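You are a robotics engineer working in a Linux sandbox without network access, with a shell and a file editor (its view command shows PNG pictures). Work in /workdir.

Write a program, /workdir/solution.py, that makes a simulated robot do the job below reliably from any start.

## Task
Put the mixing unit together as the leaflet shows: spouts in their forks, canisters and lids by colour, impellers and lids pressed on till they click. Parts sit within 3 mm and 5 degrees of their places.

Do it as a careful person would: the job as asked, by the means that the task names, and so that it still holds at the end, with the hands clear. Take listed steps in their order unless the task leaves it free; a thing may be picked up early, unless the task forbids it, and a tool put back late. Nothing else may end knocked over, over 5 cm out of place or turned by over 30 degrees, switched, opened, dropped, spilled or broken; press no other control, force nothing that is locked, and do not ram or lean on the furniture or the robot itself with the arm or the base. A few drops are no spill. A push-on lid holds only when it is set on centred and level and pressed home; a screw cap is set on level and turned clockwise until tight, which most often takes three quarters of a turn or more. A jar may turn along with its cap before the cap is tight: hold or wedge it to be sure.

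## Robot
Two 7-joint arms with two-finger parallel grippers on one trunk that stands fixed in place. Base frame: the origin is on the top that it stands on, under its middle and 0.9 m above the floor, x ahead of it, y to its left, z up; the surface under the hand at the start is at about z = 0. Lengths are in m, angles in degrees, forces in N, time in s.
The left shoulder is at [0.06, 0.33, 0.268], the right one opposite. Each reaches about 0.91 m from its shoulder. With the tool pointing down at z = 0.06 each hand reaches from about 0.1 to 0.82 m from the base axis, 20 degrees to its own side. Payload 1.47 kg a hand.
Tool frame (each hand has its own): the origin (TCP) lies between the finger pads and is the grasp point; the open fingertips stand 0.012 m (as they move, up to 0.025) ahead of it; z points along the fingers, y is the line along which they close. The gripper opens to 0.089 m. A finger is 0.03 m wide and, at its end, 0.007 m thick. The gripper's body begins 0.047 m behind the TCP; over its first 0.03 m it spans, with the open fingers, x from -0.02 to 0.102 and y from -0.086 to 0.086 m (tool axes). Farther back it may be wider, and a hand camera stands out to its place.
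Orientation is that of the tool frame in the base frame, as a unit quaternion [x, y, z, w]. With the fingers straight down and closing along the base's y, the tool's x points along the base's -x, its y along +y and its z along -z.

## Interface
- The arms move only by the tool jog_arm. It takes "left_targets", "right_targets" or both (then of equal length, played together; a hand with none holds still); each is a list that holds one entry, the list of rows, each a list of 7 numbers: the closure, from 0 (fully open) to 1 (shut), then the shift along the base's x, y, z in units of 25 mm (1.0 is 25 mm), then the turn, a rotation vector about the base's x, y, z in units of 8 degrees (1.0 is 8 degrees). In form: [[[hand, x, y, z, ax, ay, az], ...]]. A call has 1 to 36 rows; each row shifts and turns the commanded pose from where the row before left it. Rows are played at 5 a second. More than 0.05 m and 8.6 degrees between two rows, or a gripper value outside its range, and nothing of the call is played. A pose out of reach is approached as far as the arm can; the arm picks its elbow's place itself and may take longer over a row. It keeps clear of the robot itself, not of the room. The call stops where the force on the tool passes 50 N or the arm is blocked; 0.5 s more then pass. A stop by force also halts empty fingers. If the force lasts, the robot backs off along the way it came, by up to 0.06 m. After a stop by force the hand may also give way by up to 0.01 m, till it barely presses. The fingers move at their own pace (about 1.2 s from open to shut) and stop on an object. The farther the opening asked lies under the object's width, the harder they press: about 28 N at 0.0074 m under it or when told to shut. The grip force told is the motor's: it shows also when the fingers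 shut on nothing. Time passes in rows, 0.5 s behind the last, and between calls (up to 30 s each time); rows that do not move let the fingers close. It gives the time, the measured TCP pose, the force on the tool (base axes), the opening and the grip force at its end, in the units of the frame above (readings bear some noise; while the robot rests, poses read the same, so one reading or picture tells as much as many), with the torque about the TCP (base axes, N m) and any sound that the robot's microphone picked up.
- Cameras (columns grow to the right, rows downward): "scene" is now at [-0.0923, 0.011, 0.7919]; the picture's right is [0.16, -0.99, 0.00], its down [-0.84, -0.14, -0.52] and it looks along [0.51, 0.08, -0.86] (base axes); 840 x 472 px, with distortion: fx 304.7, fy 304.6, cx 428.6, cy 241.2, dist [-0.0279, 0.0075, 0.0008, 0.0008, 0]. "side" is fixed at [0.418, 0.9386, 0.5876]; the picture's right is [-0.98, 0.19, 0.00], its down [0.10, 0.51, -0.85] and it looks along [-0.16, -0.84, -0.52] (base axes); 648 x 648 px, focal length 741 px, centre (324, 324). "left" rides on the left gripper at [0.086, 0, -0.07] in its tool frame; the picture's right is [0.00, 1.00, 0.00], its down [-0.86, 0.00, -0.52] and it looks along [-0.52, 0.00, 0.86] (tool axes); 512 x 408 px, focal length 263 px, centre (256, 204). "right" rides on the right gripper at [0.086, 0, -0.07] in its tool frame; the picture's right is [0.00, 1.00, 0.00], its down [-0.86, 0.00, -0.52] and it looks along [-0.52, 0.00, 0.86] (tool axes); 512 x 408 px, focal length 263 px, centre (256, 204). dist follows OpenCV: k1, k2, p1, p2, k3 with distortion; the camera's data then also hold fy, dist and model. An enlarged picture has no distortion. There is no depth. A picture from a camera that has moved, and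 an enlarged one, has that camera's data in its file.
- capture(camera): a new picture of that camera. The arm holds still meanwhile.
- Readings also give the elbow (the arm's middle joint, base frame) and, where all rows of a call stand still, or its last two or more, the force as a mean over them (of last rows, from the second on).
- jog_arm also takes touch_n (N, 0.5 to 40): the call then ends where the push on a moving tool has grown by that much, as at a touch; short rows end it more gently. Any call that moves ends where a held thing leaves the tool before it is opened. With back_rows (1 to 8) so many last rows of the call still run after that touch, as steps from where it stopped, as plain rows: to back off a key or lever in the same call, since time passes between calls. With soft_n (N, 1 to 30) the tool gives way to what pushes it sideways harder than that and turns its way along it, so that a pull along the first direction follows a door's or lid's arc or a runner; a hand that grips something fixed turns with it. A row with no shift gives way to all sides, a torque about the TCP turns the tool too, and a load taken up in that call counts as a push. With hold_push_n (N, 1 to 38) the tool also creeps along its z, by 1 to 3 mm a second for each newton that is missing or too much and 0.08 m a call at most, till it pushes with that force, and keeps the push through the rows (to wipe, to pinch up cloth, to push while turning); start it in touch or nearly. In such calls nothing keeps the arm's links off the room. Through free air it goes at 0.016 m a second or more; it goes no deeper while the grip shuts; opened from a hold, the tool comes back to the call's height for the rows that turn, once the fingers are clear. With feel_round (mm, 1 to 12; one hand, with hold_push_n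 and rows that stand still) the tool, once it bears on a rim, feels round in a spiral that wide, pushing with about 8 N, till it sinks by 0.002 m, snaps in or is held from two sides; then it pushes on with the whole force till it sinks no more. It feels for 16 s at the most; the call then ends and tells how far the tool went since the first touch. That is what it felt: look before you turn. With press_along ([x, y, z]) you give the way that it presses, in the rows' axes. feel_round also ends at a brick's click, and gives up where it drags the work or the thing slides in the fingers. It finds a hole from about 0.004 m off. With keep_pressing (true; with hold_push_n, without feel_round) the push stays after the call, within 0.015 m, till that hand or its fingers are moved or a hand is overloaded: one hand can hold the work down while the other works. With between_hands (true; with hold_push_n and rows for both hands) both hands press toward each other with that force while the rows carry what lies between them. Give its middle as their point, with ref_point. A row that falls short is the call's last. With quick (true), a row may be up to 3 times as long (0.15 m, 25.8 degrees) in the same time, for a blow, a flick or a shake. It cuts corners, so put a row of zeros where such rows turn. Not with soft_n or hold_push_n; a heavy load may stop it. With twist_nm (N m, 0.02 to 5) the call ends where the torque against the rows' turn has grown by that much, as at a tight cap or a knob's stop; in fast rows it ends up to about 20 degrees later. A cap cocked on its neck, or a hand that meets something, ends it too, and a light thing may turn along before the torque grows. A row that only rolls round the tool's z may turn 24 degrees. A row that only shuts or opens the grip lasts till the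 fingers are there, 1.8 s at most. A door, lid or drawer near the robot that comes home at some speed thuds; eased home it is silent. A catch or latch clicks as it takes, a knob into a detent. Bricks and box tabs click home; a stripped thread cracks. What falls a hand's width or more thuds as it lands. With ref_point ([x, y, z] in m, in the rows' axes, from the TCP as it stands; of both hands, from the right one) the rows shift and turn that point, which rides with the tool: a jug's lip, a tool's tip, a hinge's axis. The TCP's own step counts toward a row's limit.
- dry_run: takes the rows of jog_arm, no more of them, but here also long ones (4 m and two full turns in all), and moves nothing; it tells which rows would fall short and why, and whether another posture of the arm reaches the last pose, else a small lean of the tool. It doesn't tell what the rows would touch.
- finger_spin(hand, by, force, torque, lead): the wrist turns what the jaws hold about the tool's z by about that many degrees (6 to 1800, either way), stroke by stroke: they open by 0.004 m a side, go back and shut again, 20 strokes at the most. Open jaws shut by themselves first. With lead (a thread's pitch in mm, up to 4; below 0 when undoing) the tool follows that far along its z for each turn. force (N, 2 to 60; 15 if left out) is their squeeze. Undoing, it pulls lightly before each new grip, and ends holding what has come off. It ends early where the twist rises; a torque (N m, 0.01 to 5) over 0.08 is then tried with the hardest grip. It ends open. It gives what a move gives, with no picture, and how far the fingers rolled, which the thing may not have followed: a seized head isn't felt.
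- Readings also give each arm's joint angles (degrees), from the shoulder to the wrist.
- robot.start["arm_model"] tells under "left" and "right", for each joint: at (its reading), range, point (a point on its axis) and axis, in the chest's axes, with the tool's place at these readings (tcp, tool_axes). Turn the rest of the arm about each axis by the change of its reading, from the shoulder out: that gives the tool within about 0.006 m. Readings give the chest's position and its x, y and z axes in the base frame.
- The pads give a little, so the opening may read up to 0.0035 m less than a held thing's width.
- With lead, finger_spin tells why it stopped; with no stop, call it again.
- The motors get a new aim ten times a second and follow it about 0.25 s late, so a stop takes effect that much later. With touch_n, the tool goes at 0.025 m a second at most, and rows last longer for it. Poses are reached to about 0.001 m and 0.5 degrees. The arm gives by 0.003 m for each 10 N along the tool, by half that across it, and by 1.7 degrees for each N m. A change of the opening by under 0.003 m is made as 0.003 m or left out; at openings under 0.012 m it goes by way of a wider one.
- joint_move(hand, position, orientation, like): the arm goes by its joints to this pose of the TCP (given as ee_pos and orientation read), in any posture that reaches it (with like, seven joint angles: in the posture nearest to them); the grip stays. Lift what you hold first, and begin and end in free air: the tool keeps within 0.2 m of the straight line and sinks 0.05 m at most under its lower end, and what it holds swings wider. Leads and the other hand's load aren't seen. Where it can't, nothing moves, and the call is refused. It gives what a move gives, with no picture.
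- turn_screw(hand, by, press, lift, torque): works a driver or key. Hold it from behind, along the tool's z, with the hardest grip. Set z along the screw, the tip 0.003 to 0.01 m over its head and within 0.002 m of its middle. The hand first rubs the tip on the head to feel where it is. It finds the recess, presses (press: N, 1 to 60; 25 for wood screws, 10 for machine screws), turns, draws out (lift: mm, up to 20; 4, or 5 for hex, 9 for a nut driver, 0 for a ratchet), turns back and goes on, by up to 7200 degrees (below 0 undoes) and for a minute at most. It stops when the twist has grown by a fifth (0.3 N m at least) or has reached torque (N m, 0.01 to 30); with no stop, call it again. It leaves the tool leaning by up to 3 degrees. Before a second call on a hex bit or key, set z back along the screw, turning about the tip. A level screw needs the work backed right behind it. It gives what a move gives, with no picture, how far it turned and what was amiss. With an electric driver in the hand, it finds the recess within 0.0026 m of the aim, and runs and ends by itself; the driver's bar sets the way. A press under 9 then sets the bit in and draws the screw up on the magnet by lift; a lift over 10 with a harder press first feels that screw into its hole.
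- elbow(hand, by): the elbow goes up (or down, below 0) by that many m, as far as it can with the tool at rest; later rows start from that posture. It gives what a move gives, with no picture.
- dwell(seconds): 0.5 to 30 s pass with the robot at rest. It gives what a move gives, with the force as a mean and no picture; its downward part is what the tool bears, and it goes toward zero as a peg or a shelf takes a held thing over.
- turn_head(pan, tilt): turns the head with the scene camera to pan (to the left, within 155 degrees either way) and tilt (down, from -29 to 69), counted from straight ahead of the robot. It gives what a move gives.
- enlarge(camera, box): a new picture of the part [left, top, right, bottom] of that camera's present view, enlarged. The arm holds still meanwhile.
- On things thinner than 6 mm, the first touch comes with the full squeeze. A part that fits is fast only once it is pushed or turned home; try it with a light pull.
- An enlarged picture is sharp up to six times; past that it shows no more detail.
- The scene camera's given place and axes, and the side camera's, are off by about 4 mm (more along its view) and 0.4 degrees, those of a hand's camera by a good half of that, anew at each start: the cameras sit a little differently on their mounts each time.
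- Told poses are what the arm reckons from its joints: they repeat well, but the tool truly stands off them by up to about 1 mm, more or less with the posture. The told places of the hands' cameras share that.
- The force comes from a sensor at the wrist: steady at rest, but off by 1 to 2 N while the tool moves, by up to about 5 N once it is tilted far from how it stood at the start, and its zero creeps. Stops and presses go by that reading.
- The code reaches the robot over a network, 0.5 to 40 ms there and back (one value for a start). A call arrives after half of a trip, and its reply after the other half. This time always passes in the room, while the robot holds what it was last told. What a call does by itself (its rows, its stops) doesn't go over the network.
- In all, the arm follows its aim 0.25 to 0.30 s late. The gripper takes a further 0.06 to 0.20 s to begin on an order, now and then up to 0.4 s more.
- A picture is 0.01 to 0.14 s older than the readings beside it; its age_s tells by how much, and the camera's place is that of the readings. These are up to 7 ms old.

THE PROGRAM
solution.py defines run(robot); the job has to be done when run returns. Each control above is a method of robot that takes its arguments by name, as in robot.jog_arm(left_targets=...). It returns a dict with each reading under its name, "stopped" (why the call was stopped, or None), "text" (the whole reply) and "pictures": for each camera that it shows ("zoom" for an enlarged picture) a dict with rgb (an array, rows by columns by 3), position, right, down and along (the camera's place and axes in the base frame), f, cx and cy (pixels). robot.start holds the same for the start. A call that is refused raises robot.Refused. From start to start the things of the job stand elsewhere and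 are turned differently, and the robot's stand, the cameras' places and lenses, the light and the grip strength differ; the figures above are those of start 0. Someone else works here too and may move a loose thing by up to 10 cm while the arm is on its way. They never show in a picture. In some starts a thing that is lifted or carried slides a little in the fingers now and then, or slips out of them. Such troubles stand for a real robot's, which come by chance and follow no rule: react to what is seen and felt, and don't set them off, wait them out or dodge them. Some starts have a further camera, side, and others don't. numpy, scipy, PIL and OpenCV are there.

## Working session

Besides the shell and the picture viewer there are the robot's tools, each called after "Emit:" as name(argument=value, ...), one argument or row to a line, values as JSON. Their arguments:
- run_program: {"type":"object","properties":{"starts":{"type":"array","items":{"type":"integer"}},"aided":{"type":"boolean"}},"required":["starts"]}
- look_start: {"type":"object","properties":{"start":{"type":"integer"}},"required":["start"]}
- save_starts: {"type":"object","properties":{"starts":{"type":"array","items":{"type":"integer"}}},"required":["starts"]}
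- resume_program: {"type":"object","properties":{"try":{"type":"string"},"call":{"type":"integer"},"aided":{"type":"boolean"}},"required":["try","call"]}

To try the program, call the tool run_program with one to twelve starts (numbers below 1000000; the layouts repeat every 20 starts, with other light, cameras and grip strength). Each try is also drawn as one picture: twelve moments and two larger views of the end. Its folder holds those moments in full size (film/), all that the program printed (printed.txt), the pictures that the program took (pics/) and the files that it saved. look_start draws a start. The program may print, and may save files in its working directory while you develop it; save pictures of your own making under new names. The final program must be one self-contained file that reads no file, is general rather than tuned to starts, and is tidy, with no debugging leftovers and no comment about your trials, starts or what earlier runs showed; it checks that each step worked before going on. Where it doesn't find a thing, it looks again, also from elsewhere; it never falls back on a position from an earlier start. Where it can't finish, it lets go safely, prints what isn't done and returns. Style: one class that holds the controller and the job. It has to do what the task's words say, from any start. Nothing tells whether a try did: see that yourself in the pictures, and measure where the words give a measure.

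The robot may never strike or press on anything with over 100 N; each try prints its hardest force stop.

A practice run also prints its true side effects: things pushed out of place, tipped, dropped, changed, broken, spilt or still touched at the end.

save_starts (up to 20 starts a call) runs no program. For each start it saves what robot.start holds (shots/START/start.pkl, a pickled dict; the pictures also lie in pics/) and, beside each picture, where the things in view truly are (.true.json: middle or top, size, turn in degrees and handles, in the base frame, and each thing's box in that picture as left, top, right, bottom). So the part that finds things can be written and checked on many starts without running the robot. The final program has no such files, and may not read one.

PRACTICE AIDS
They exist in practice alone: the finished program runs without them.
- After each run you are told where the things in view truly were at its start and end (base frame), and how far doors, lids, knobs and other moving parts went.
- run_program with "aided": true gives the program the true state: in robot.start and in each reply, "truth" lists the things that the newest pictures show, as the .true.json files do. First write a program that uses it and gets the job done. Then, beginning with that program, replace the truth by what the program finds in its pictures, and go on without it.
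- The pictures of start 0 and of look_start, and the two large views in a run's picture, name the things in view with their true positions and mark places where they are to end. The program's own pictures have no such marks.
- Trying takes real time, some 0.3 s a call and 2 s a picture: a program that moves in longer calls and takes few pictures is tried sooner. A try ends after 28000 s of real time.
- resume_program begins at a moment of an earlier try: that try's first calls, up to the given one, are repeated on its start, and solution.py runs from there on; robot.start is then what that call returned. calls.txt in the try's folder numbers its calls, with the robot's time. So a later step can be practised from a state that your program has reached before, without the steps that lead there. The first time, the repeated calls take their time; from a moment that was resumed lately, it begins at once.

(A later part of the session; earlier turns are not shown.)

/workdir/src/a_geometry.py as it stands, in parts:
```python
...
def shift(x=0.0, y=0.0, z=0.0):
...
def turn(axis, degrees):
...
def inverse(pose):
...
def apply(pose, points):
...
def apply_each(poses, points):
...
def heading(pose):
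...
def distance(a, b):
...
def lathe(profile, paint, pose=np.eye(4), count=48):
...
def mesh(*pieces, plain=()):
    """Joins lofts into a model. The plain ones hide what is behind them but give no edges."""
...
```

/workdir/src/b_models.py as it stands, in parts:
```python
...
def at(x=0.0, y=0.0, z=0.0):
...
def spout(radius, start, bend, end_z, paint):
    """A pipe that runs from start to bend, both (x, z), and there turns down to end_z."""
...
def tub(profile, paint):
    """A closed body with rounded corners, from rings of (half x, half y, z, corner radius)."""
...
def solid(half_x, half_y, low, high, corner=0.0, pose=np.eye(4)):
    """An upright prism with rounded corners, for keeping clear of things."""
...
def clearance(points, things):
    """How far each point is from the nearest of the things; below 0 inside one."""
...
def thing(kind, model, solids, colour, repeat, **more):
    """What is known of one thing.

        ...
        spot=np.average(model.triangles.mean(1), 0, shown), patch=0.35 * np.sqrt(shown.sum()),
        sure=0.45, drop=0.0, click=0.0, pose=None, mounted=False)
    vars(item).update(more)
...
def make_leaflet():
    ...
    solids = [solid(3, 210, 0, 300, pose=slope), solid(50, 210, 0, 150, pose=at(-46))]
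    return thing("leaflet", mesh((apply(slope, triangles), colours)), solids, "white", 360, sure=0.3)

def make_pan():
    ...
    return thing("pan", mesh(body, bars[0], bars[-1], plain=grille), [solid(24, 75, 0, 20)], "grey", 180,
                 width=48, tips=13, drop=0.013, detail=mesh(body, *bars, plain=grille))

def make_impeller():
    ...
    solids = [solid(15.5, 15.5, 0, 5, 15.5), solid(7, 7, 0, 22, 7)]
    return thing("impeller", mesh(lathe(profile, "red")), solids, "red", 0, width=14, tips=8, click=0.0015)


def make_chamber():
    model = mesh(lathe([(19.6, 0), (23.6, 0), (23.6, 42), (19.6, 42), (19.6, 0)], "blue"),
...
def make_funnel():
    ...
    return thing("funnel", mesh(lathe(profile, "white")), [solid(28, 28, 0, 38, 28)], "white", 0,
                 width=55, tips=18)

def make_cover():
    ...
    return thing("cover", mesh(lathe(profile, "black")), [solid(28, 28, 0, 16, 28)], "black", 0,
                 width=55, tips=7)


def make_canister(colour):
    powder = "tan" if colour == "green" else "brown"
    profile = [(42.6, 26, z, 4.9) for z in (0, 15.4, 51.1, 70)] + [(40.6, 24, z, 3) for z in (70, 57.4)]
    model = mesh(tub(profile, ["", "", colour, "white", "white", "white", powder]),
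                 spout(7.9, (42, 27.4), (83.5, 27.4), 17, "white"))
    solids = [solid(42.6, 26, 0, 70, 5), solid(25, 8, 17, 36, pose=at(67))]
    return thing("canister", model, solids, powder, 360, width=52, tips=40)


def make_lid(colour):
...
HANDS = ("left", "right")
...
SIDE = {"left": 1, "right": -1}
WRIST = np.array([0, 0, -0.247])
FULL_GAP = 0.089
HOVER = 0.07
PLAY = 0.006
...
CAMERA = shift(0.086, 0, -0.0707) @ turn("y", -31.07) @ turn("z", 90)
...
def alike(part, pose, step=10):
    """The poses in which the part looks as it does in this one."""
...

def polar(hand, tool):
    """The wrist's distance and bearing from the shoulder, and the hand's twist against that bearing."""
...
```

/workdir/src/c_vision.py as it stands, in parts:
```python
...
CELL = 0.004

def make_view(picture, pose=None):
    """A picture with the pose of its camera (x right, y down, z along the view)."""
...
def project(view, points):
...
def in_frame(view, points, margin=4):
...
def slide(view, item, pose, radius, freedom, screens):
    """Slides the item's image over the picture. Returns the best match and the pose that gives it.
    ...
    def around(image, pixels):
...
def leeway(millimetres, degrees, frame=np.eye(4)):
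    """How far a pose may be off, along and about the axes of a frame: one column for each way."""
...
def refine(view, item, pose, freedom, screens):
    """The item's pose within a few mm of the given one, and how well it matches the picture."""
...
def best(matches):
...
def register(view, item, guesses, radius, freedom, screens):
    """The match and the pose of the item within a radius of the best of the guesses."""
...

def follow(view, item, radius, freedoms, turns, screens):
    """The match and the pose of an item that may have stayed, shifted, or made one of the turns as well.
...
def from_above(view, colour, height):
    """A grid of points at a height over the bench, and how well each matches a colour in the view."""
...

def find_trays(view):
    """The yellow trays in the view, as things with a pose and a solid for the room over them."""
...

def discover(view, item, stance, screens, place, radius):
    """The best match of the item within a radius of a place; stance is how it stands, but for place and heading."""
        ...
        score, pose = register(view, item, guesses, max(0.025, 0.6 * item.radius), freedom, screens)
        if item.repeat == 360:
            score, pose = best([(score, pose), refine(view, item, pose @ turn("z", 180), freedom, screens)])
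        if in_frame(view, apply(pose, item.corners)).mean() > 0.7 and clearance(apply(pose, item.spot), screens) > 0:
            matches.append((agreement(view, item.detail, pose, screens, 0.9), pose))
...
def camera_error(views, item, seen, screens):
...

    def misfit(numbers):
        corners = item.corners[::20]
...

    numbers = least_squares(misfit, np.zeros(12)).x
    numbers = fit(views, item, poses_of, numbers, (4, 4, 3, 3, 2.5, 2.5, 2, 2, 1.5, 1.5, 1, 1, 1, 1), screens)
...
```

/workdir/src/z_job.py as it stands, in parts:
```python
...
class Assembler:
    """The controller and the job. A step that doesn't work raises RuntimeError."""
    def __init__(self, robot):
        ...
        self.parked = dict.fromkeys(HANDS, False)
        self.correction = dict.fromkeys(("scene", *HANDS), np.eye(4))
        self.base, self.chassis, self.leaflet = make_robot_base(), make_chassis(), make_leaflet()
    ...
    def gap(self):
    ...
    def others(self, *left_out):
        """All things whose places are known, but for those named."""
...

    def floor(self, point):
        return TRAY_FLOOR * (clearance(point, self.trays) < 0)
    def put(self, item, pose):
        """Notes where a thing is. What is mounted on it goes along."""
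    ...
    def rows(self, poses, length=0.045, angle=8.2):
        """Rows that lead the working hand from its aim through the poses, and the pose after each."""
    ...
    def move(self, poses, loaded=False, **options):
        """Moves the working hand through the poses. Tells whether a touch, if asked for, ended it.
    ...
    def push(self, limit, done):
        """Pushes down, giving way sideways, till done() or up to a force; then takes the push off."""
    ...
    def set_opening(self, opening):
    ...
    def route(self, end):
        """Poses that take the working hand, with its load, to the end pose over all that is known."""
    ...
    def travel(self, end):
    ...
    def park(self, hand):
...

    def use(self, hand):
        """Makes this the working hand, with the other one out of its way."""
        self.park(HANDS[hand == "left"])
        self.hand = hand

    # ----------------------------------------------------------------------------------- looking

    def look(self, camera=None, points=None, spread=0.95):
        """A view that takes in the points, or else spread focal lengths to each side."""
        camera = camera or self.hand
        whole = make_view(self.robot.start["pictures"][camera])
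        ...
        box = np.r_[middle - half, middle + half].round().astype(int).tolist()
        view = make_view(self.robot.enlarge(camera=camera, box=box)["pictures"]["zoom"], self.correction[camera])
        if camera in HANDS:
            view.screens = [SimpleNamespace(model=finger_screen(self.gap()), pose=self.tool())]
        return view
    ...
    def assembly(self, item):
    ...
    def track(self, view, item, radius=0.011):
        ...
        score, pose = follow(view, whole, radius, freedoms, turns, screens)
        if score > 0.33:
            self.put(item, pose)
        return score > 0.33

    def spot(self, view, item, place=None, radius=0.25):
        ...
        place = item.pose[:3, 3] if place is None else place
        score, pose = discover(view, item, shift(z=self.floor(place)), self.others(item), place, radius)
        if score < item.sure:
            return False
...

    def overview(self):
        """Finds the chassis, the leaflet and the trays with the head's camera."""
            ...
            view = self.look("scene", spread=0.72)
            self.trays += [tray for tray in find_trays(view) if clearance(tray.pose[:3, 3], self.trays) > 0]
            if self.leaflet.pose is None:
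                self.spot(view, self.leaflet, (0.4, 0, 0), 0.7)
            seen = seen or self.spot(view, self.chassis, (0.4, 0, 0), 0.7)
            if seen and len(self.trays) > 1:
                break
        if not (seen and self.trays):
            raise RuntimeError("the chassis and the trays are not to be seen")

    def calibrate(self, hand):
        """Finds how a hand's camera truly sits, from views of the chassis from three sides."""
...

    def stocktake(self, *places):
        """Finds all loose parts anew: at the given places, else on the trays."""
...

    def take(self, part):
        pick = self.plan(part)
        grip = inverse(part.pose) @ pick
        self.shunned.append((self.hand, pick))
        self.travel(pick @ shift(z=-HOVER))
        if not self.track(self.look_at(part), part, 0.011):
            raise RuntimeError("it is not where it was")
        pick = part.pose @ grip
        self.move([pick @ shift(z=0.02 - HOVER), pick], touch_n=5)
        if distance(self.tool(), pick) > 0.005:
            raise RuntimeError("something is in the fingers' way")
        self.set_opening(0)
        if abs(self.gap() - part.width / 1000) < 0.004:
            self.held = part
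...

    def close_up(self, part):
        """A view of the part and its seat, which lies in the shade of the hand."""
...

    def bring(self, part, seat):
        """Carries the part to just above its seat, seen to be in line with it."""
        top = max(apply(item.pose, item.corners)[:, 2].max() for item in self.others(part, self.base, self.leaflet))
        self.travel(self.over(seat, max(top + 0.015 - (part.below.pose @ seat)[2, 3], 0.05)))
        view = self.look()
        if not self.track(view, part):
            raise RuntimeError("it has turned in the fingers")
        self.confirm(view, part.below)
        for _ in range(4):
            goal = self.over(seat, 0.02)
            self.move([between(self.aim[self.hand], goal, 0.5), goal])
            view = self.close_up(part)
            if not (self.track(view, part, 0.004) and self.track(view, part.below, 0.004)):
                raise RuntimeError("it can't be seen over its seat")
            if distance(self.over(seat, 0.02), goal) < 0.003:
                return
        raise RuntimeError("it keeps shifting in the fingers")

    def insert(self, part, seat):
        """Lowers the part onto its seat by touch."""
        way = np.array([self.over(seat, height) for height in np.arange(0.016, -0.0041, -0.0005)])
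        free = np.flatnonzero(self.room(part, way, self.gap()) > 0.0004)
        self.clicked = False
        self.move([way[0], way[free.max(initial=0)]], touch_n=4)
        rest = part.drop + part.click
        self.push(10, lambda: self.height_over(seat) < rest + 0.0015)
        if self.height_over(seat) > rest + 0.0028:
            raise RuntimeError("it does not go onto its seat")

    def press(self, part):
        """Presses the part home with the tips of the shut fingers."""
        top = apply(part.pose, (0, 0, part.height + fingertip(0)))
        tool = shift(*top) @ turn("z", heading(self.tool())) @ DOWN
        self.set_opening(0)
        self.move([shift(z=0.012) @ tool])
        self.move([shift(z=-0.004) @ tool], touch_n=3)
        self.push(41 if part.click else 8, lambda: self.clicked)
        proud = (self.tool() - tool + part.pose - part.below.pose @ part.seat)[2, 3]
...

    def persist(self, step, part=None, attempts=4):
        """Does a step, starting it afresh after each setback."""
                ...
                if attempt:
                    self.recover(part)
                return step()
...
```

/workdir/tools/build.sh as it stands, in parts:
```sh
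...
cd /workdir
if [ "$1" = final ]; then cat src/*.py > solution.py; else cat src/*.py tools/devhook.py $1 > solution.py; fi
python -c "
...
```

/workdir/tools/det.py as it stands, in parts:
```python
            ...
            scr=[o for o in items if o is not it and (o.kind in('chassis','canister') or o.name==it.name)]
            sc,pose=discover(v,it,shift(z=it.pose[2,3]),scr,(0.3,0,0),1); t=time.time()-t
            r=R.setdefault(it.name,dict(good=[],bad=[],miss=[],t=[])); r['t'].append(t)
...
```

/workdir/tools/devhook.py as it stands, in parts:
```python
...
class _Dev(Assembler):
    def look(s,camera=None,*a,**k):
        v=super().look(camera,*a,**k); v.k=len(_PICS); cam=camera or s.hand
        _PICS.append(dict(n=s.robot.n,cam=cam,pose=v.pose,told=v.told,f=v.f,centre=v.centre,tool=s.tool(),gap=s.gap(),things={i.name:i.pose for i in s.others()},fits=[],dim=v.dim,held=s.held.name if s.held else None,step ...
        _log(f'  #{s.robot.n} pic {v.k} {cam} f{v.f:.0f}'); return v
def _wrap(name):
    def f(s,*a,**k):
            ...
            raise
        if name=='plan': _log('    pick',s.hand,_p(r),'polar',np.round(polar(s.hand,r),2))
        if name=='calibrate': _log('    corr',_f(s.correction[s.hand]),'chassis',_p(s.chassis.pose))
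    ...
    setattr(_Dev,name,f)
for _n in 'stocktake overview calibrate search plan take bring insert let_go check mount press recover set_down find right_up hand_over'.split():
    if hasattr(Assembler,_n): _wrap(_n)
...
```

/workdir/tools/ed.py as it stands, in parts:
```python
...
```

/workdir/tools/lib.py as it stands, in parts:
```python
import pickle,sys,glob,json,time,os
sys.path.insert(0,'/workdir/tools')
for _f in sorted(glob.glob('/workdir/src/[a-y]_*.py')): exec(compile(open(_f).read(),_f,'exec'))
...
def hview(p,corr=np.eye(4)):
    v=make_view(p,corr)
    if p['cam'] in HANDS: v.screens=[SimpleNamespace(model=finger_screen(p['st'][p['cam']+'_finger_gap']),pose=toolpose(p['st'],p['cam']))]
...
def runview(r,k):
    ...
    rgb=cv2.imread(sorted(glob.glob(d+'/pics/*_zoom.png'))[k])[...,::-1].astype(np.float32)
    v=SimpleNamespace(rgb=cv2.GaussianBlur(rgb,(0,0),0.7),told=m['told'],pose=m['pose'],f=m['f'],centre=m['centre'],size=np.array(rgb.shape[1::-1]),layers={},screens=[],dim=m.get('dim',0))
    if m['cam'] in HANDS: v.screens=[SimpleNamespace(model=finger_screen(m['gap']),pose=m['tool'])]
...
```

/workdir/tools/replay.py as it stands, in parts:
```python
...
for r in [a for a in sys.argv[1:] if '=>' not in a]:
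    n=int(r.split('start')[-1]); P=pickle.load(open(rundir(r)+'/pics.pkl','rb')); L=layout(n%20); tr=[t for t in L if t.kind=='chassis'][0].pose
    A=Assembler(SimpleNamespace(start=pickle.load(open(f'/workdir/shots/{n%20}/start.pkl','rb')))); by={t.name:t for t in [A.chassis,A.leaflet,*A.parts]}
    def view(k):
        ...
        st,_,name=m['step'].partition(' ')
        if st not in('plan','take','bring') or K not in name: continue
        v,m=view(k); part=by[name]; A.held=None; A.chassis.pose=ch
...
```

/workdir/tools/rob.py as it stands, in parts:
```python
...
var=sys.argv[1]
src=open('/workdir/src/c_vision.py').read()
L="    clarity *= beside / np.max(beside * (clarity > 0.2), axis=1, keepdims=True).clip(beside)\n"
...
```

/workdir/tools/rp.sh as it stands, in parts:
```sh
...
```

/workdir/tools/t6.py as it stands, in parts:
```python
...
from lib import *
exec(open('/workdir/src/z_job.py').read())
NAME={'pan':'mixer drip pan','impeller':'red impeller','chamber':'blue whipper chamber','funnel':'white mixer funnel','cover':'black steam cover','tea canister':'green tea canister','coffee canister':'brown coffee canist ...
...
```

```bash
cd /workdir
cat > tmp/e1.py <<'E'
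import sys; sys.path.insert(0,'/workdir/tools')
from ed import *
J='src/z_job.py'
sub(J,('dict.fromkeys(("scene", *HANDS), np.eye(4))','dict.fromkeys(HANDS, np.eye(4))'),
('''        view = make_view(self.robot.enlarge(camera=camera, box=box)["pictures"]["zoom"], self.correction[camera])
        if camera in HANDS:
''','''        view = make_view(self.robot.enlarge(camera=camera, box=box)["pictures"]["zoom"])
        if camera in HANDS:
            view.pose = self.tool() @ CAMERA @ self.correction[camera]
'''),
('''            self.trays += [tray for tray in find_trays(view) if clearance(tray.pose[:3, 3], self.trays) > 0]
''',''),
('''            seen = seen or self.spot(view, self.chassis, (0.4, 0, 0), 0.7)
            if seen and len(self.trays) > 1:
''','''            seen = seen or self.spot(view, self.chassis, (0.4, 0, 0), 0.7)
            self.note_trays(view)
            if seen and len(self.trays) > 1 and self.leaflet.pose is not None:
'''),
('''    def overview(self):''','''    def note_trays(self, view):
        """Takes the trays' outlines from the view, unless an earlier one showed clearly more of them."""
        for tray in find_trays(view, self.others(*self.parts)):
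            same = [clearance(tray.pose[:3, 3], [old]) < 0.03 for old in self.trays]
            if all(tray.area > 0.9 * old.area for old in itertools.compress(self.trays, same)):
                self.trays = [tray, *itertools.compress(self.trays, np.logical_not(same))]

    def overview(self):'''),
('''        score, pose = discover(view, item, shift(z=self.floor(place)), self.others(item), place, radius)
''','''        score, pose = discover(view, *self.assembly(item), shift(z=self.floor(place)), place, radius)
'''),
)
sub('src/c_vision.py',('def discover(view, item, stance, screens, place, radius):','def discover(view, item, screens, stance, place, radius):'))
fn('src/c_vision.py','make_view','''
def make_view(picture):
    """A picture with the pose of its camera (x right, y down, z along the view)."""
    pose = shift(*picture["position"])
    pose[:3, :3] = np.column_stack([picture["right"], picture["down"], picture["along"]])
    rgb = np.asarray(picture["rgb"], np.float32)
    return SimpleNamespace(rgb=cv2.GaussianBlur(rgb, (0, 0), 0.7), pose=pose, f=picture["f"],
                           centre=np.array([picture["cx"], picture["cy"]]) - 0.5,
                           size=np.array(rgb.shape[1::-1]), screens=[], layers={})
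''')
fn('src/c_vision.py','find_trays','''
def find_trays(view, screens):
    """The yellow trays in the view, each with its pose, its area and a solid for the room over it."""
    points, yellow = from_above(view, "yellow", 0.008)
    mask = ((yellow > 0.5) & (clearance(points, screens) > 0.01)).astype(np.uint8)
    for operation, size in ((cv2.MORPH_OPEN, 2), (cv2.MORPH_CLOSE, 9)):
        mask = cv2.morphologyEx(mask, operation, np.ones((size, size), np.uint8))
    trays = []
    for contour in cv2.findContours(mask, cv2.RETR_EXTERNAL, cv2.CHAIN_APPROX_SIMPLE)[0]:
        if cv2.contourArea(contour) * CELL ** 2 > 0.012:
            middle, size, angle = cv2.minAreaRect(contour)
            trays.append(SimpleNamespace(
                pose=shift(*points[0, 0, :2] + CELL * np.array(middle)) @ turn("z", angle), area=np.prod(size),
                solids=[solid(*500 * CELL * np.array(size), -500, 500)]))
    return trays
''')
fn(J,'reaches','''
    def passes(self, poses):
        """Whether the working hand can go through the poses."""
        reply = self.robot.dry_run(**{f"{self.hand}_targets": [self.rows(poses, 1, 90)[0]]})
        return not any("fall short" in key for key in reply)

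    def reaches(self, *poses):
        """Whether the working hand can travel to the first pose and go on through the others."""
        way = self.route(poses[0])
        return self.passes([*way[:-2:2], *way[-2:], *poses[1:]])

    def lift(self):
        """Backs the hand off along its axis. A held part goes straight up first, if the arm allows."""
        aim = self.aim[self.hand]
        way = [shift(z=0.015) @ aim, shift(z=0.015) @ aim @ shift(z=0.015 - HOVER)]
        self.move(way if self.held and self.passes(way) else [aim @ shift(z=-HOVER)])
''')
fn(J,'use','''
    def use(self, hand):
        """Makes this the working hand, with its elbow up and the other hand out of its way."""
        self.park(HANDS[hand == "left"])
        self.hand = hand
        sag = ELBOW_HEIGHT - self.state[f"{hand}_elbow"][2]
        if sag > 0.05:
            self.state = self.robot.elbow(hand=hand, by=sag)
            self.aim[hand] = self.tool()
''')
sub('src/b_models.py',('FULL_GAP = 0.089\n','ELBOW_HEIGHT = 0.51\nFULL_GAP = 0.089\n'),
('solids, "white", 360, sure=0.3)','solids, "white", 360, sure=0.5)'),
('''    return thing("impeller", mesh(lathe(profile, "red")), solids, "red", 0, width=14, tips=8, click=0.0015)''',
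'''    return thing("impeller", mesh(lathe(profile, "red")), solids, "red", 0,
                 width=14, tips=8, drop=0.003, click=0.0015)'''),
('width=55, tips=7)','width=55, tips=7, drop=0.005)'))
fn(J,'search','')
fn(J,'stocktake','''
    def scan(self, place, reach, twist, doubtful):
        """Looks down on a place. Makes sure of the doubtful things in view, and looks for lost parts."""
        self.use(min(HANDS, key=lambda hand: polar(hand, shift(*place))[0] + 0.12 * (hand != self.hand)))
        self.opening[self.hand] = FULL_GAP
        if not self.face(place, reach, SIDE[self.hand] * (twist + np.array([0, 40, -40, 80, -80]))):
            return doubtful
        view = self.look()
        shown = [in_frame(view, apply(item.pose, item.corners)).all() for item in doubtful]
        for item in itertools.compress(doubtful, shown):
            if item is self.chassis:
                self.confirm(view, item)
            elif not self.track(view, item):
                item.pose = None
        self.note_trays(view)
        for part in sorted(self.lost(), key=lambda part: -part.height):
            if part.below.pose is not None:
                self.spot(view, part, place)
        return [item for item, seen in zip(doubtful, shown) if not seen]

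    def stocktake(self, *places):
        """Looks at the places, then at the trays from one side after another, till no part is lost."""
        doubtful = [item for item in self.others(self.base, self.leaflet) if places and not item.mounted]
        for place in places:
            doubtful = self.scan(place, 0.33, 0, doubtful)
        for reach, twist in ((0.36, 0), (0.3, -80), (0.3, 80)):
            for tray in sorted(self.trays, key=lambda tray: -SIDE[self.hand] * tray.pose[1, 3]):
                if self.lost():
                    doubtful = self.scan(tray.pose[:3, 3], reach, twist, doubtful)
''')
sub(J,('''    def floor(self, point):''','''    def lost(self):
        return [part for part in self.parts if part.pose is None]

    def floor(self, point):'''))
fn(J,'plan','''
    def approach(self, part):
        """Takes a hand to just short of the part, and returns the tool's pose for gripping it."""
        for _ in range(3):
            planned = part.pose
            pick = self.choose(itertools.chain(*self.takings(part, alike(part, planned))), part.width / 1000 + 2 * PLAY)
            if pick is None:
                raise RuntimeError("no hand can take it where it lies")
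            self.shunned.append((self.hand, pick))
            self.travel(pick @ shift(z=-HOVER))
            if not self.track(self.look_at(part), part):
                break
            if misfit(part, planned) < 0.01:
                return part.pose @ inverse(planned) @ pick
        raise RuntimeError("it is not where it was")
''')
fn(J,'take','''
    def take(self, part):
        pick = self.approach(part)
        self.move([pick @ shift(z=0.02 - HOVER), pick], touch_n=5)
        if distance(self.tool(), pick) > 0.005:
            raise RuntimeError("something is in the fingers' way")
        self.set_opening(0)
        if abs(self.gap() - part.width / 1000) > 0.004 or not self.track(self.look_at(part), part, 0.004):
            self.let_go(max(PLAY, (part.width / 1000 + PLAY - self.gap()) / 2))
            raise RuntimeError("the fingers did not close on it")
        self.held, self.hold = part, inverse(self.tool()) @ part.pose
        self.lift()
''')
sub('src/b_models.py',('''def polar(hand, tool):''','''def misfit(part, pose):
    """How far any corner of the part is from where it would be in this pose, or in one that looks the same."""
    offsets = apply_each(alike(part, pose, 1), part.corners[::5]) - apply(part.pose, part.corners[::5])
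    return np.linalg.norm(offsets, axis=2).max(1).min()


def polar(hand, tool):'''))
sub('src/c_vision.py',('    def misfit(numbers):','    def residuals(numbers):'),('least_squares(misfit,','least_squares(residuals,'))
fn(J,'close_up','')
fn(J,'bring','''
    def bring(self, part, seat):
        """Carries the part to just above its seat, seen to be in line with it."""
        top = max(apply(item.pose, item.corners)[:, 2].max() for item in self.others(part, self.base, self.leaflet))
        self.travel(self.over(seat, max(top + 0.015 - (part.below.pose @ seat)[2, 3], 0.05)))
        view = self.look()
        if not self.track(view, part):
            raise RuntimeError("it has turned in the fingers")
        self.confirm(view, part.below)
        for _ in range(4):
            goal = self.over(seat, 0.02)
            if self.move([goal], touch_n=6):
                raise RuntimeError("something is in its way")
            view = self.look_at(part, apply(part.below.pose @ seat, 0.05 * np.r_[np.eye(3), -np.eye(3)]))
            if not (self.track(view, part, 0.008) and self.track(view, part.below, 0.004)):
                raise RuntimeError("it can't be seen over its seat")
            if distance(self.over(seat, 0.02), goal) < 0.003:
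                return
        raise RuntimeError("it keeps shifting in the fingers")
''')
fn(J,'insert','''
    def insert(self, part, seat):
        """Lowers the part by touch till it, or the fingers, can go no lower. Off a rim, it feels around."""
        heights = np.arange(0.018, -0.0041, -0.0005)
        way = np.array([self.over(seat, height) for height in heights])
        lowest = np.flatnonzero(self.room(part, way, self.gap()) > 0.0004).max(initial=0)
        if heights[lowest] > part.drop + 0.003:
            raise RuntimeError("the fingers are in its way")
        rest = max(heights[lowest], part.click)
        self.clicked = False
        for offset in ((0, 0), (2, 0), (-2, 0), (0, 1.5), (0, -1.5), (4, 0), (-4, 0)):
            aside = at(*turn("z", heading(way[0]))[:2, :2] @ offset)
            self.move([aside @ way[0], aside @ way[lowest]], touch_n=4)
            self.push(10, lambda: self.height_over(seat) < rest + 0.0015)
            if self.height_over(seat) < rest + 0.0028:
                return
            self.move([aside @ way[0]])
        raise RuntimeError("it does not go onto its seat")
''')
fn(J,'check','''
    def seated(self, part):
        """Whether the part, as last seen, stands on its seat."""
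        return not self.held and misfit(part, part.below.pose @ part.seat) < 0.003 + 0.05 * part.radius + part.click
''')
fn(J,'mount','''
    def fetch(self, part):
        """Takes the part, anew if need be, in a grip that can seat it. Returns its pose on what it will rest on."""
        for _ in range(4):
            if not self.held:
                self.take(part)
            tool = self.choose(self.seatings(self.hand, part, inverse(self.hold)))
            if tool is not None:
                return inverse(part.below.pose) @ shift(z=-part.drop) @ tool @ self.hold
            self.set_down(part)
        raise RuntimeError("no grip serves to seat it")

    def mount(self, part):
        if part.pose is None:
            raise RuntimeError("it is not to be seen")
        home = self.clicked = False
        if not self.seated(part):
            seat = self.fetch(part)
            self.bring(part, seat)
            self.insert(part, seat)
            home = self.clicked if part.click else self.height_over(seat) < 0.0028
            self.let_go(0.0016 if part.kind == "pan" else 0.004)
            part.pose = part.below.pose @ seat
            if not (self.track(self.look_at(part), part, 0.004) and self.seated(part)):
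                raise RuntimeError("it is not on its seat")
        if not home and (part.drop or part.click):
            self.press(part)
        part.mounted, part.pose = True, part.below.pose @ part.seat
        self.shunned = []
''')
fn(J,'recover','''
    def recover(self, part, regrasp):
        """Lifts the hand clear and, unless it goes on holding the part, finds out where things are now."""
        if self.tool()[2, 3] < 0.25:
            self.lift()
        if self.held and regrasp:
            self.set_down(part)
        if part is None:
            self.overview()
        elif not self.held:
            self.stocktake(*(apply(item.pose, item.spot) for item in (self.chassis, part) if item.pose is not None))
''')
sub(J,('attempts=4','attempts=6'),('self.recover(part)','self.recover(part, attempt % 2 == 0)'))
fn(J,'run','''
    def withdraw(self):
        """Stands down what is still held, on a tray or else right where it is, and takes the hand clear."""
        if self.held:
            try:
                self.lift()
                self.set_down(self.held)
            except RuntimeError:
                if self.held:
                    self.move([shift(z=-self.held.pose[2, 3]) @ self.tool()], touch_n=3, loaded=True)
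                    self.let_go(PLAY)
        self.park(self.hand)

    def run(self):
        try:
            self.persist(self.overview)
            for hand in HANDS:
                self.persist(lambda: self.calibrate(hand))
            self.persist(self.stocktake)
            for part in self.parts:
                self.persist(lambda: self.mount(part), part)
        except RuntimeError:
            print("Not mounted:", ", ".join(part.name for part in self.parts if not part.mounted))
        try:
            self.withdraw()
        except (RuntimeError, self.robot.Refused) as setback:
            print(f"The hand is not clear: {setback}")
''')
sub('tools/devhook.py',('told=v.told,',''),('dim=v.dim,',''),("if name=='plan'","if name=='approach'"),("'stocktake overview calibrate search plan take","'stocktake overview calibrate scan approach take"))
sub('tools/lib.py',("told=m['told'],",''),("v=make_view(p,corr)","v=make_view(p); v.pose=v.pose@corr"))
sub('tools/replay.py',("('plan','take','bring')","('plan','approach','take','bring')"))
sub('tools/det.py',("discover(v,it,shift(z=it.pose[2,3]),scr,","discover(v,it,scr,shift(z=it.pose[2,3]),"))
E
python tmp/e1.py && tools/build.sh
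cat > tools/ov.py <<'E'
# ov.py runs: replay overview + first stocktake pictures
import os
from lib import *
exec(open('/workdir/src/z_job.py').read())
_d=discover; last={}
def discover(*a): r=_d(*a); last['s']=r[0]; return r
S={}
for r in sys.argv[1:]:
    n=int(r.split('start')[-1]); P=pickle.load(open(rundir(r)+'/pics.pkl','rb')); L=layout(n%20); out=[]
    A=Assembler(SimpleNamespace(start=pickle.load(open(f'/workdir/shots/{n%20}/start.pkl','rb'))))
    for k,m in enumerate(P):
        st=m['step'].split()[0]
        if st in('plan','approach'): break
        if st=='calibrate': A.chassis.pose=[t for t in L if t.kind=='chassis'][0].pose; continue
        v,T,m=runview(r,k)
        if st=='overview':
            for it in (A.leaflet,A.chassis):
                if it.pose is None: A.spot(v,it,(0.4,0,0),0.7); out.append(f"{it.kind[0]}{last['s']:.2f}"+(f'h{heading(it.pose):.0f}' if it.pose is not None else ''))
        A.note_trays(v); out.append('T'+''.join(str(np.r_[t.pose[:2,3]*100,t.solids[0][1][:2]*200].round().astype(int).tolist()).replace(' ','') for t in A.trays) if k==0 else '')
        if st!='overview':
            c=apply(v.pose,(0,0,0.36))
            for p in sorted(A.lost(),key=lambda p:-p.height):
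                if p.below.pose is not None:
                    if A.spot(v,p,c):
                        e=min([misfit(p,t.pose) for t in L if t.kind==p.kind and t.colour==p.colour],default=0); S.setdefault(p.kind+p.colour[0],[]).append((round(last['s'],2),n))
                        if e>0.007: out.append(f'BAD {p.name} {k} {last["s"]:.2f} {e*1000:.0f}')
                    elif last['s']>0.3: out.append(f'rej {p.name} {k} {last["s"]:.2f}')
    print(r,*out,'T'+''.join(str(np.r_[t.pose[:2,3]*100,t.solids[0][1][:2]*200].round().astype(int).tolist()).replace(' ','') for t in A.trays),[p.name for p in A.lost()],flush=True)
for k,s in S.items(): print(k,*[f'{a}@{b}' for a,b in sorted(s)[:3]],end=' | ')
E
cd tools; export OMP_NUM_THREADS=1; python ov.py 0 13 19 2 7 9 40 41 43 > ../tmp/a.txt 2>&1 & python ov.py 44 46 47 48 50 51 53 58 59; wait; echo; cat ../tmp/a.txt
```

```text
built
44 l0.82h180 c0.81h180 T[28,-15,27,30][28,39,27,30]    T[28,-16,27,30][29,39,27,29] []
46 l0.58h180 c0.79h-180 T[29,-20,27,30][28,34,27,30]  BAD coffee chamber 7 0.87 19   T[28,-21,27,30][28,33,27,30] []
47 l0.64h-180 c0.75h-180 T[28,-16,30,27][28,38,27,30]      T[28,-16,27,30][28,39,27,30] []
48 l0.76h-179 c0.77h-180 T[33,-12,27,30][32,43,27,30]  rej coffee cover 7 0.44   T[34,-11,27,30][34,43,27,30] []
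50 l0.80h-180 c0.79h-180 T[29,-11,27,30][29,44,27,30]     T[29,-11,27,30][28,43,27,30] []
51 l0.81h180 c0.78h180 T[34,-20,27,30][34,34,27,30]  rej coffee cover 7 0.39   T[34,-21,27,30][33,34,27,30] []
53 l0.83h-180 c0.80h-180 T[29,-21,27,30][29,34,27,30]    T[28,-21,27,30][28,33,27,30] []
58 l0.78h-180 c0.81h180 T[28,-16,27,30][28,38,27,30]                T[28,-16,27,30][28,38,27,30] ['pan', 'tea canister', 'coffee canister', 'tea lid', 'coffee lid']
59 l0.67h179 c0.79h180 T[28,-20,27,30][28,34,27,30]  BAD coffee chamber 7 0.78 58   T[28,-21,30,27][29,33,27,29] []
chamberb 0.58@51 0.69@47 0.69@59 | funnelw 0.77@58 0.78@51 0.79@51 | impellerr 0.7@53 0.71@47 0.71@51 | coverb 0.57@44 0.6@51 0.61@48 | canistert 0.64@44 0.64@47 0.65@48 | canisterb 0.49@48 0.62@47 0.64@50 | pang 0.6@53 0.65@59 0.66@51 | lidb 0.61@47 0.63@59 0.67@51 | lidg 0.77@51 0.81@46 0.83@59 | 
0 l0.39 c0.66h10 T[28,-15,27,30][29,39,28,30] l0.25  l0.00  l0.42    rej coffee canister 11 0.34     T[28,38,27,30][28,-16,27,30] []
13 l0.65h180 c0.81h180 T[28,-21,30,27][28,33,27,30]  BAD coffee chamber 7 0.88 18       T[28,-21,27,30][29,33,30,27] []
19 l0.78h-179 c0.79h-180 T[28,-21,27,30][28,33,27,30]  BAD coffee chamber 7 0.81 68  rej coffee lid 8 0.31   T[28,33,27,30][28,-21,26,30] []
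2 l0.80h-180 c0.84h179 T[34,-21,27,30][34,33,27,30]  rej pan 7 0.40  BAD tea canister 8 0.68 181  T[33,-21,30,27][33,33,27,30] []
7 l0.53h-178 c0.77h-180 T[28,-15,27,30][27,39,27,30]                T[28,-16,27,30][28,39,27,30] ['pan', 'tea canister', 'coffee canister', 'tea lid', 'coffee lid']
9 l0.62h-180 c0.77h88 T[33,-15,26,30][33,38,26,29]       T[33,39,27,29][33,-15,26,30] []
40 l0.61h180 c0.79h11 T[28,-15,27,30][28,39,27,30]  rej coffee chamber 7 0.40 rej tea cover 7 0.43   T[28,-16,27,30][28,38,28,30] []
41 l0.57h179 c0.75h180 T[34,-21,27,30][34,34,27,30]    T[33,-21,27,30][33,33,27,30] []
43 l0.64h-180 c0.71h180 T[33,-5,27,30][36,48,27,23]               rej pan 20 0.31  T[33,-5,28,30][37,48,27,21] ['pan', 'tea canister', 'coffee canister', 'tea lid', 'coffee lid']
chamberb 0.48@40 0.53@7 0.6@40 | funnelw 0.57@40 0.64@40 0.76@7 | impellerr 0.66@7 0.67@40 0.69@13 | coverb 0.48@40 0.55@41 0.56@40 | canistert 0.53@0 0.68@2 0.71@40 | pang 0.55@0 0.65@13 0.67@9 | lidg 0.71@19 0.8@40 0.8@41 | canisterb 0.64@0 0.67@9 0.7@40 | lidb 0.54@2 0.57@40 0.63@0 | 
```

```bash
cd /workdir/tools && python - <<'E'
from ed import *
sub('tools/ov.py',("last['s']=r[0]; return r","last['s']=r[0]; last['p']=r[1]; return r"),
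("S={}\n","""S={}; ims=[]; labs=[]
def crop(v,p,lab):
    im=overlay(v,[(p.model,last['p'])],2,200); c=(project(v,last['p'][:3,3])*2).astype(int); im=np.pad(im,((150,150),(150,150),(0,0)))
    ims.append(im[c[1]:c[1]+300,c[0]:c[0]+300]); labs.append(lab)
"""),
("""{e*1000:.0f}')""","""{e*1000:.0f}'); crop(v,p,r+out[-1])"""),
("""{k} {last["s"]:.2f}')
    print""","""{k} {last["s"]:.2f}'); crop(v,p,r+out[-1])
    print"""),
("for k,s in S.items()","if ims: mont(ims,5,'/workdir/tmp/m.png',1,labs)\nfor k,s in S.items()"))
E
export OMP_NUM_THREADS=1; python ov.py 2 40 48 51 46 19 > /dev/null
```

```text
(no output)
```

View /workdir/tmp/m.png

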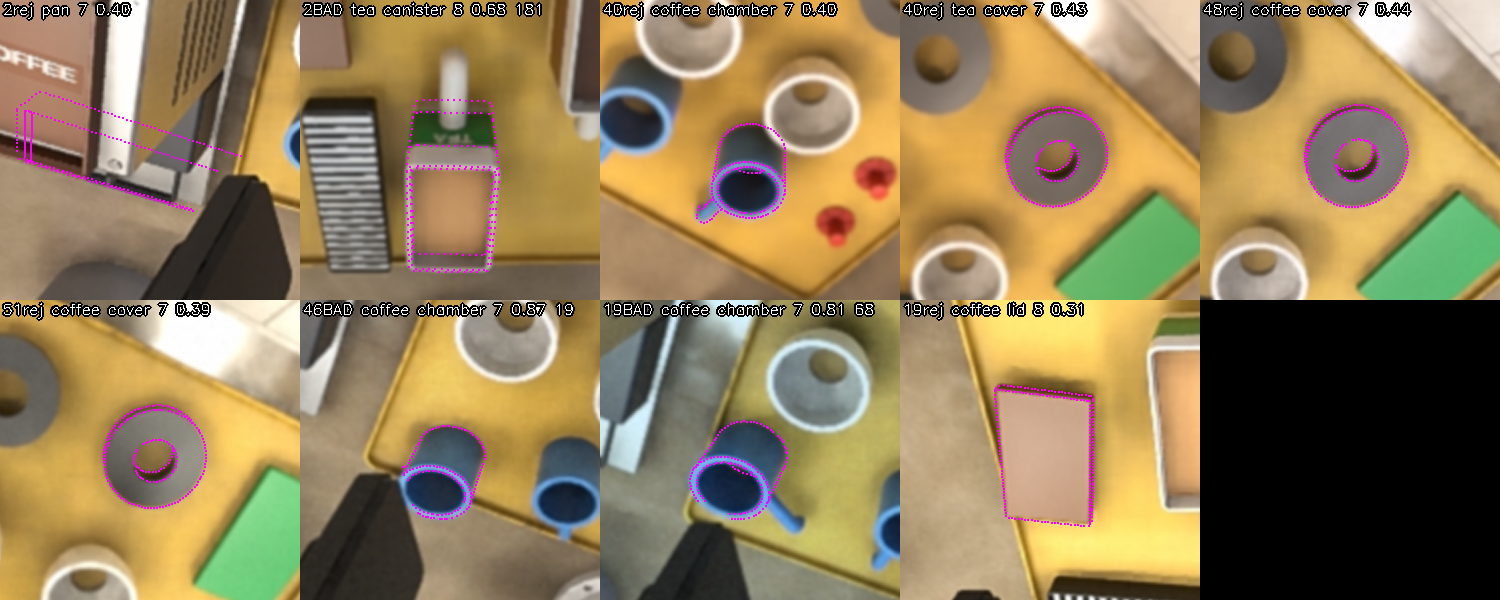

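```bash
cd /workdir && cat > tmp/e2.py <<'E'
import sys; sys.path.insert(0,'/workdir/tools')
from ed import *
fn('src/b_models.py','make_chamber','''
def spouted(body, pipe, step):
    """A model of a spout alone, with the turns that leave the body behind it looking the same."""
    return SimpleNamespace(model=mesh(pipe, plain=[(body[0], [""] * len(body[1]))]),
                           turns=sorted(range(-180, 180, step), key=abs))


def make_chamber():
    body = lathe([(19.6, 0), (23.6, 0), (23.6, 42), (19.6, 42), (19.6, 0)], "blue")
    pipe = spout(4.85, (23, 19.3), (60, 17.7), 8, "blue")
    solids = [solid(23.6, 23.6, 0, 42, 23.6), solid(21, 5, 8, 24, pose=at(44))]
    return thing("chamber", mesh(body, pipe), solids, "blue", 360, width=47, tips=19, spout=spouted(body, pipe, 4))
''')
fn('src/b_models.py','make_canister','''
def make_canister(colour):
    powder = "tan" if colour == "green" else "brown"
    profile = [(42.6, 26, z, 4.9) for z in (0, 15.4, 51.1, 70)] + [(40.6, 24, z, 3) for z in (70, 57.4)]
    body = tub(profile, ["", "", colour, "white", "white", "white", powder])
    pipe = spout(7.9, (42, 27.4), (83.5, 27.4), 17, "white")
    solids = [solid(42.6, 26, 0, 70, 5), solid(25, 8, 17, 36, pose=at(67))]
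    return thing("canister", mesh(body, pipe), solids, powder, 360, width=52, tips=40, spout=spouted(body, pipe, 180))
''')
sub('src/b_models.py',('sure=0.45, drop=0.0,','sure=0.45, spout=None, drop=0.0,'))
E
python tmp/e2.py; cat > tools/t12.py <<'E'
# spout evidence and false candidates
from lib import *
R={}
for r in sys.argv[1:]:
    n=int(r); P=pickle.load(open(rundir(r)+'/pics.pkl','rb')); L=layout(n%20); ch=[t for t in L if t.kind=='chassis'][0]; first=True; done=set()
    for k,m in enumerate(P):
        st,_,name=m['step'].partition(' ')
        if st=='plan': first=False
        if not (st=='search' and first and k<10 or st in('plan','take') and not m['held'] and THINGS[name].spout and name not in done): continue
        v,T,m=runview(r,k); done.add(name); lv=leeway((5,5,0),(0,0,3))
        for t in L:
            if t.spout and in_frame(v,t.pose[:3,3]) and (first or distance(t.pose,T[name].pose)<0.01):
                s,p=register(v,t,[t.pose],0.008,lv,[ch])
                if s<0.4: continue
                sc=np.array([slide(v,t.spout,p@turn('z',a),0.001,lv,[ch])[0] for a in t.spout.turns]); a=np.abs(t.spout.turns)
                R.setdefault((t.kind,first,'true'),[]).append((sc[a<5].max(),f'{n}:{k}')); R.setdefault((t.kind,first,'false'),[]).append((-sc[a>15].max(),f'{n}:{k}'))
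        if first:
            for nm in {t.name for t in L if t is not ch}:
                same=[t for t in L if t.name==nm]; known=[t for t in T.values() if t.kind==same[0].kind and t.colour==same[0].colour]
                s,p=discover(v,same[0],[ch,THINGS['robot'],*same]+[t for t in L if t.height>same[0].height]+([T['leaflet']] if 'leaflet' in T else []),shift(z=0.004),apply(v.pose,(0,0,0.36)),0.25)
                R.setdefault((nm,),[]).append((-s,f'{n}:{k}'))
pickle.dump(R,open(f'/workdir/tmp/t12_{sys.argv[1]}.pkl','wb'))
E
cd tools; export OMP_NUM_THREADS=1; rm -f ../tmp/t12_*; python t12.py 0 13 19 2 7 9 40 41 43 & python t12.py 44 46 47 48 50 51 53 58 59; wait; python - <<'E'
import pickle,glob
R={}
for f in glob.glob('/workdir/tmp/t12_*'):
    for k,v in pickle.load(open(f,'rb')).items(): R.setdefault(k,[]).extend(v)
for k,v in sorted(R.items(),key=str): print(k,len(v),*[f'{abs(a):.2f}@{b}' for a,b in sorted(v)[:9 if len(k)>1 else 4]],'med',round(abs(sorted(v)[len(v)//2][0]),2))
E
```

```text
('black steam cover',) 36 0.34@2:7 0.21@50:9 0.21@19:7 0.20@19:9 med 0.0
('blue whipper chamber',) 36 0.11@2:9 0.10@51:9 0.09@19:7 0.08@19:9 med 0.0
('brown canister lid',) 36 0.51@46:8 0.51@41:8 0.48@51:8 0.21@59:9 med 0.04
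('brown coffee canister',) 36 0.33@44:8 0.26@50:9 0.23@2:7 0.19@53:7 med 0.11
('canister', False, 'false') 12 0.25@2:58 0.00@44:55 0.05@48:60 0.05@9:68 0.06@51:55 0.06@2:63 0.06@9:63 0.06@44:60 0.06@51:60 med 0.06
('canister', False, 'true') 12 2.06@53:62 2.25@51:55 2.28@44:60 2.29@48:55 2.31@53:67 2.33@51:60 2.35@48:60 2.39@9:63 2.40@9:68 med 2.35
('canister', True, 'false') 24 0.00@2:8 0.00@40:8 0.00@44:8 0.10@53:8 0.10@59:8 0.11@51:8 0.11@41:8 0.12@50:9 0.13@13:8 med 0.17
('canister', True, 'true') 24 1.67@44:8 1.74@53:8 1.79@13:8 1.79@51:8 1.81@59:8 1.89@41:8 1.99@46:8 2.01@13:8 2.04@41:8 med 2.07
('chamber', False, 'false') 17 0.20@2:28 0.18@46:43 0.17@51:30 0.15@50:31 0.15@53:37 0.14@44:30 0.13@9:33 0.13@41:25 0.13@48:25 med 0.13
('chamber', False, 'true') 17 3.48@50:26 3.57@41:30 4.34@51:25 4.38@44:25 4.39@9:38 4.47@2:28 4.47@53:32 4.50@9:33 4.50@2:33 med 4.5
('chamber', True, 'false') 49 0.89@48:8 0.29@51:7 0.28@41:9 0.28@48:9 0.27@44:9 0.26@41:7 0.26@2:7 0.25@46:9 0.23@41:7 med 0.15
('chamber', True, 'true') 49 0.00@13:7 0.00@2:7 0.00@46:7 0.00@46:7 0.00@53:7 1.50@40:7 1.57@48:8 1.67@40:7 1.74@13:7 med 2.65
('green canister lid',) 36 0.00@13:7 0.00@13:8 0.00@13:9 0.00@19:7 med 0.0
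('green tea canister',) 36 0.25@2:8 0.19@59:7 0.19@44:9 0.19@40:9 med 0.12
('mixer drip pan',) 36 0.37@2:7 0.30@44:9 0.29@40:8 0.28@59:8 med 0.11
('red impeller',) 36 0.07@50:9 0.02@59:8 0.00@13:7 0.00@13:8 med 0.0
('white mixer funnel',) 36 0.49@46:8 0.46@50:9 0.46@53:7 0.46@19:7 med 0.35
```

```bash
cd /workdir && cat > tmp/e3.py <<'E'
import sys; sys.path.insert(0,'/workdir/tools')
from ed import *
sub('src/c_vision.py',('''        if item.repeat == 360:
            score, pose = best([(score, pose), refine(view, item, pose @ turn("z", 180), freedom, screens)])
''','''        if item.spout and score > 0.3:
            score, pose = refine(view, item, by_spout(view, item, pose, screens), freedom, screens)
'''),
('''def follow(view''','''def by_spout(view, item, pose, screens):
    """The pose, turned so that the spout lies where the picture shows one, or else where it is hidden."""
    poses = [pose @ turn("z", angle) for angle in item.spout.turns]
    return max(poses, key=lambda turned: slide(view, item.spout, turned, 0.001, np.eye(6), screens)[0] or 0.6)


def follow(view'''))
sub('src/z_job.py',('''        if score > 0.33:
            self.put(item, pose)
''','''        if item.spout and not item.mounted:
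            turned = by_spout(view, item, pose, screens)
            if turned[:3, 0] @ pose[:3, 0] < 0.98:
                score, pose = refine(view, item, turned, freedoms[0], screens)
        if score > 0.33:
            self.put(item, pose)
'''))
sub('src/b_models.py',('solids, "blue", 360, width=47, tips=19, spout=','solids, "blue", 360,\n                 sure=0.35, width=47, tips=19, spout='),
('width=55, tips=18)','sure=0.55, width=55, tips=18)'),('width=55, tips=7,','sure=0.4, width=55, tips=7,'),('width=14, tips=8,','sure=0.35, width=14, tips=8,'),
('width=48, tips=13,','sure=0.48, width=48, tips=13,'))
E
python tmp/e3.py; cd tools; export OMP_NUM_THREADS=1; KIND=cha ./rp.sh "41 44 46 2" "48 50 51 53 9"; KIND=cani ./rp.sh "44 48 2" "51 53 9"; python ov.py 2 19 59 40 | cut -c1-300
```

```text
cal             n  4 med [0.2 0.2] sd [0.1 0.2] s 0.79 min 0.74@9:r
cal view        n 12 med [-0.  0.] sd [0.1 0.1] s 0.75 min 0.39@2:6
chamber grip    n 13 med [-0.7 -0.2] sd [0.5 0.1] s 0.79 min 0.56@41:31
chamber held    n 26 med [ 0. -0.] sd [1.1 0.1] s 0.69 min 0.12@41:33 46:45[-2.7,0.4,-2.8,14.7,-0.1] 46:46[-4.5,0.2,-7.8,13.0,0.1] 48:27[-0.1,-0.0,0.4,1.6,-2.6]
chamber hover   n 17 med [-0.6 -0.1] sd [0.5 0.4] s 0.81 min 0.70@41:30
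chamber sup     n 26 med [-0.1  0. ] sd [0.6 0.4] s 0.74 min 0.33@50:29
canister grip   n  8 med [-1.2 -0.1] sd [0.6 0.2] s 0.72 min 0.66@44:56
canister held   n 16 med [-0.  0.] sd [0. 0.] s 0.73 min 0.68@44:58
canister hover  n 12 med [-0.9  0.1] sd [0.7 0.4] s 0.85 min 0.71@9:63
canister sup    n 16 med [-0.2  0.4] sd [0.5 0.4] s 0.58 min 0.49@44:57
2 l0.80h-180 c0.84h179 T[34,-21,27,30][34,33,27,30]  rej pan 7 0.40   T[33,-21,30,27][33,33,27,30] []
19 l0.78h-179 c0.79h-180 T[28,-21,27,30][28,33,27,30]   rej coffee lid 8 0.31   T[28,33,27,30][28,-21,26,30] []
59 l0.67h179 c0.79h180 T[28,-20,27,30][28,34,27,30]    T[28,-21,30,27][29,33,27,29] []
40 l0.61h180 c0.79h11 T[28,-15,27,30][28,39,27,30]    T[28,-16,27,30][28,38,28,30] []
chamberb 0.41@40 0.48@40 0.7@59 | funnelw 0.61@40 0.64@40 0.84@2 | impellerr 0.67@40 0.69@19 0.71@40 | coverb 0.42@40 0.43@40 0.59@2 | canistert 0.68@2 0.71@40 0.83@59 | canisterb 0.7@40 0.75@2 0.78@59 | pang 0.65@59 0.72@40 0.75@19 | lidb 0.54@2 0.57@40 0.63@59 | lidg 0.71@19 0.8@40 0.83@59 | 
```

```bash
cd /workdir/tools; export OMP_NUM_THREADS=1; SHOW=46:44,46:45,46:46,41:31,41:32,41:33 KIND=cha ./rp.sh "41" "46" >/dev/null
```

```text
(no output)
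```

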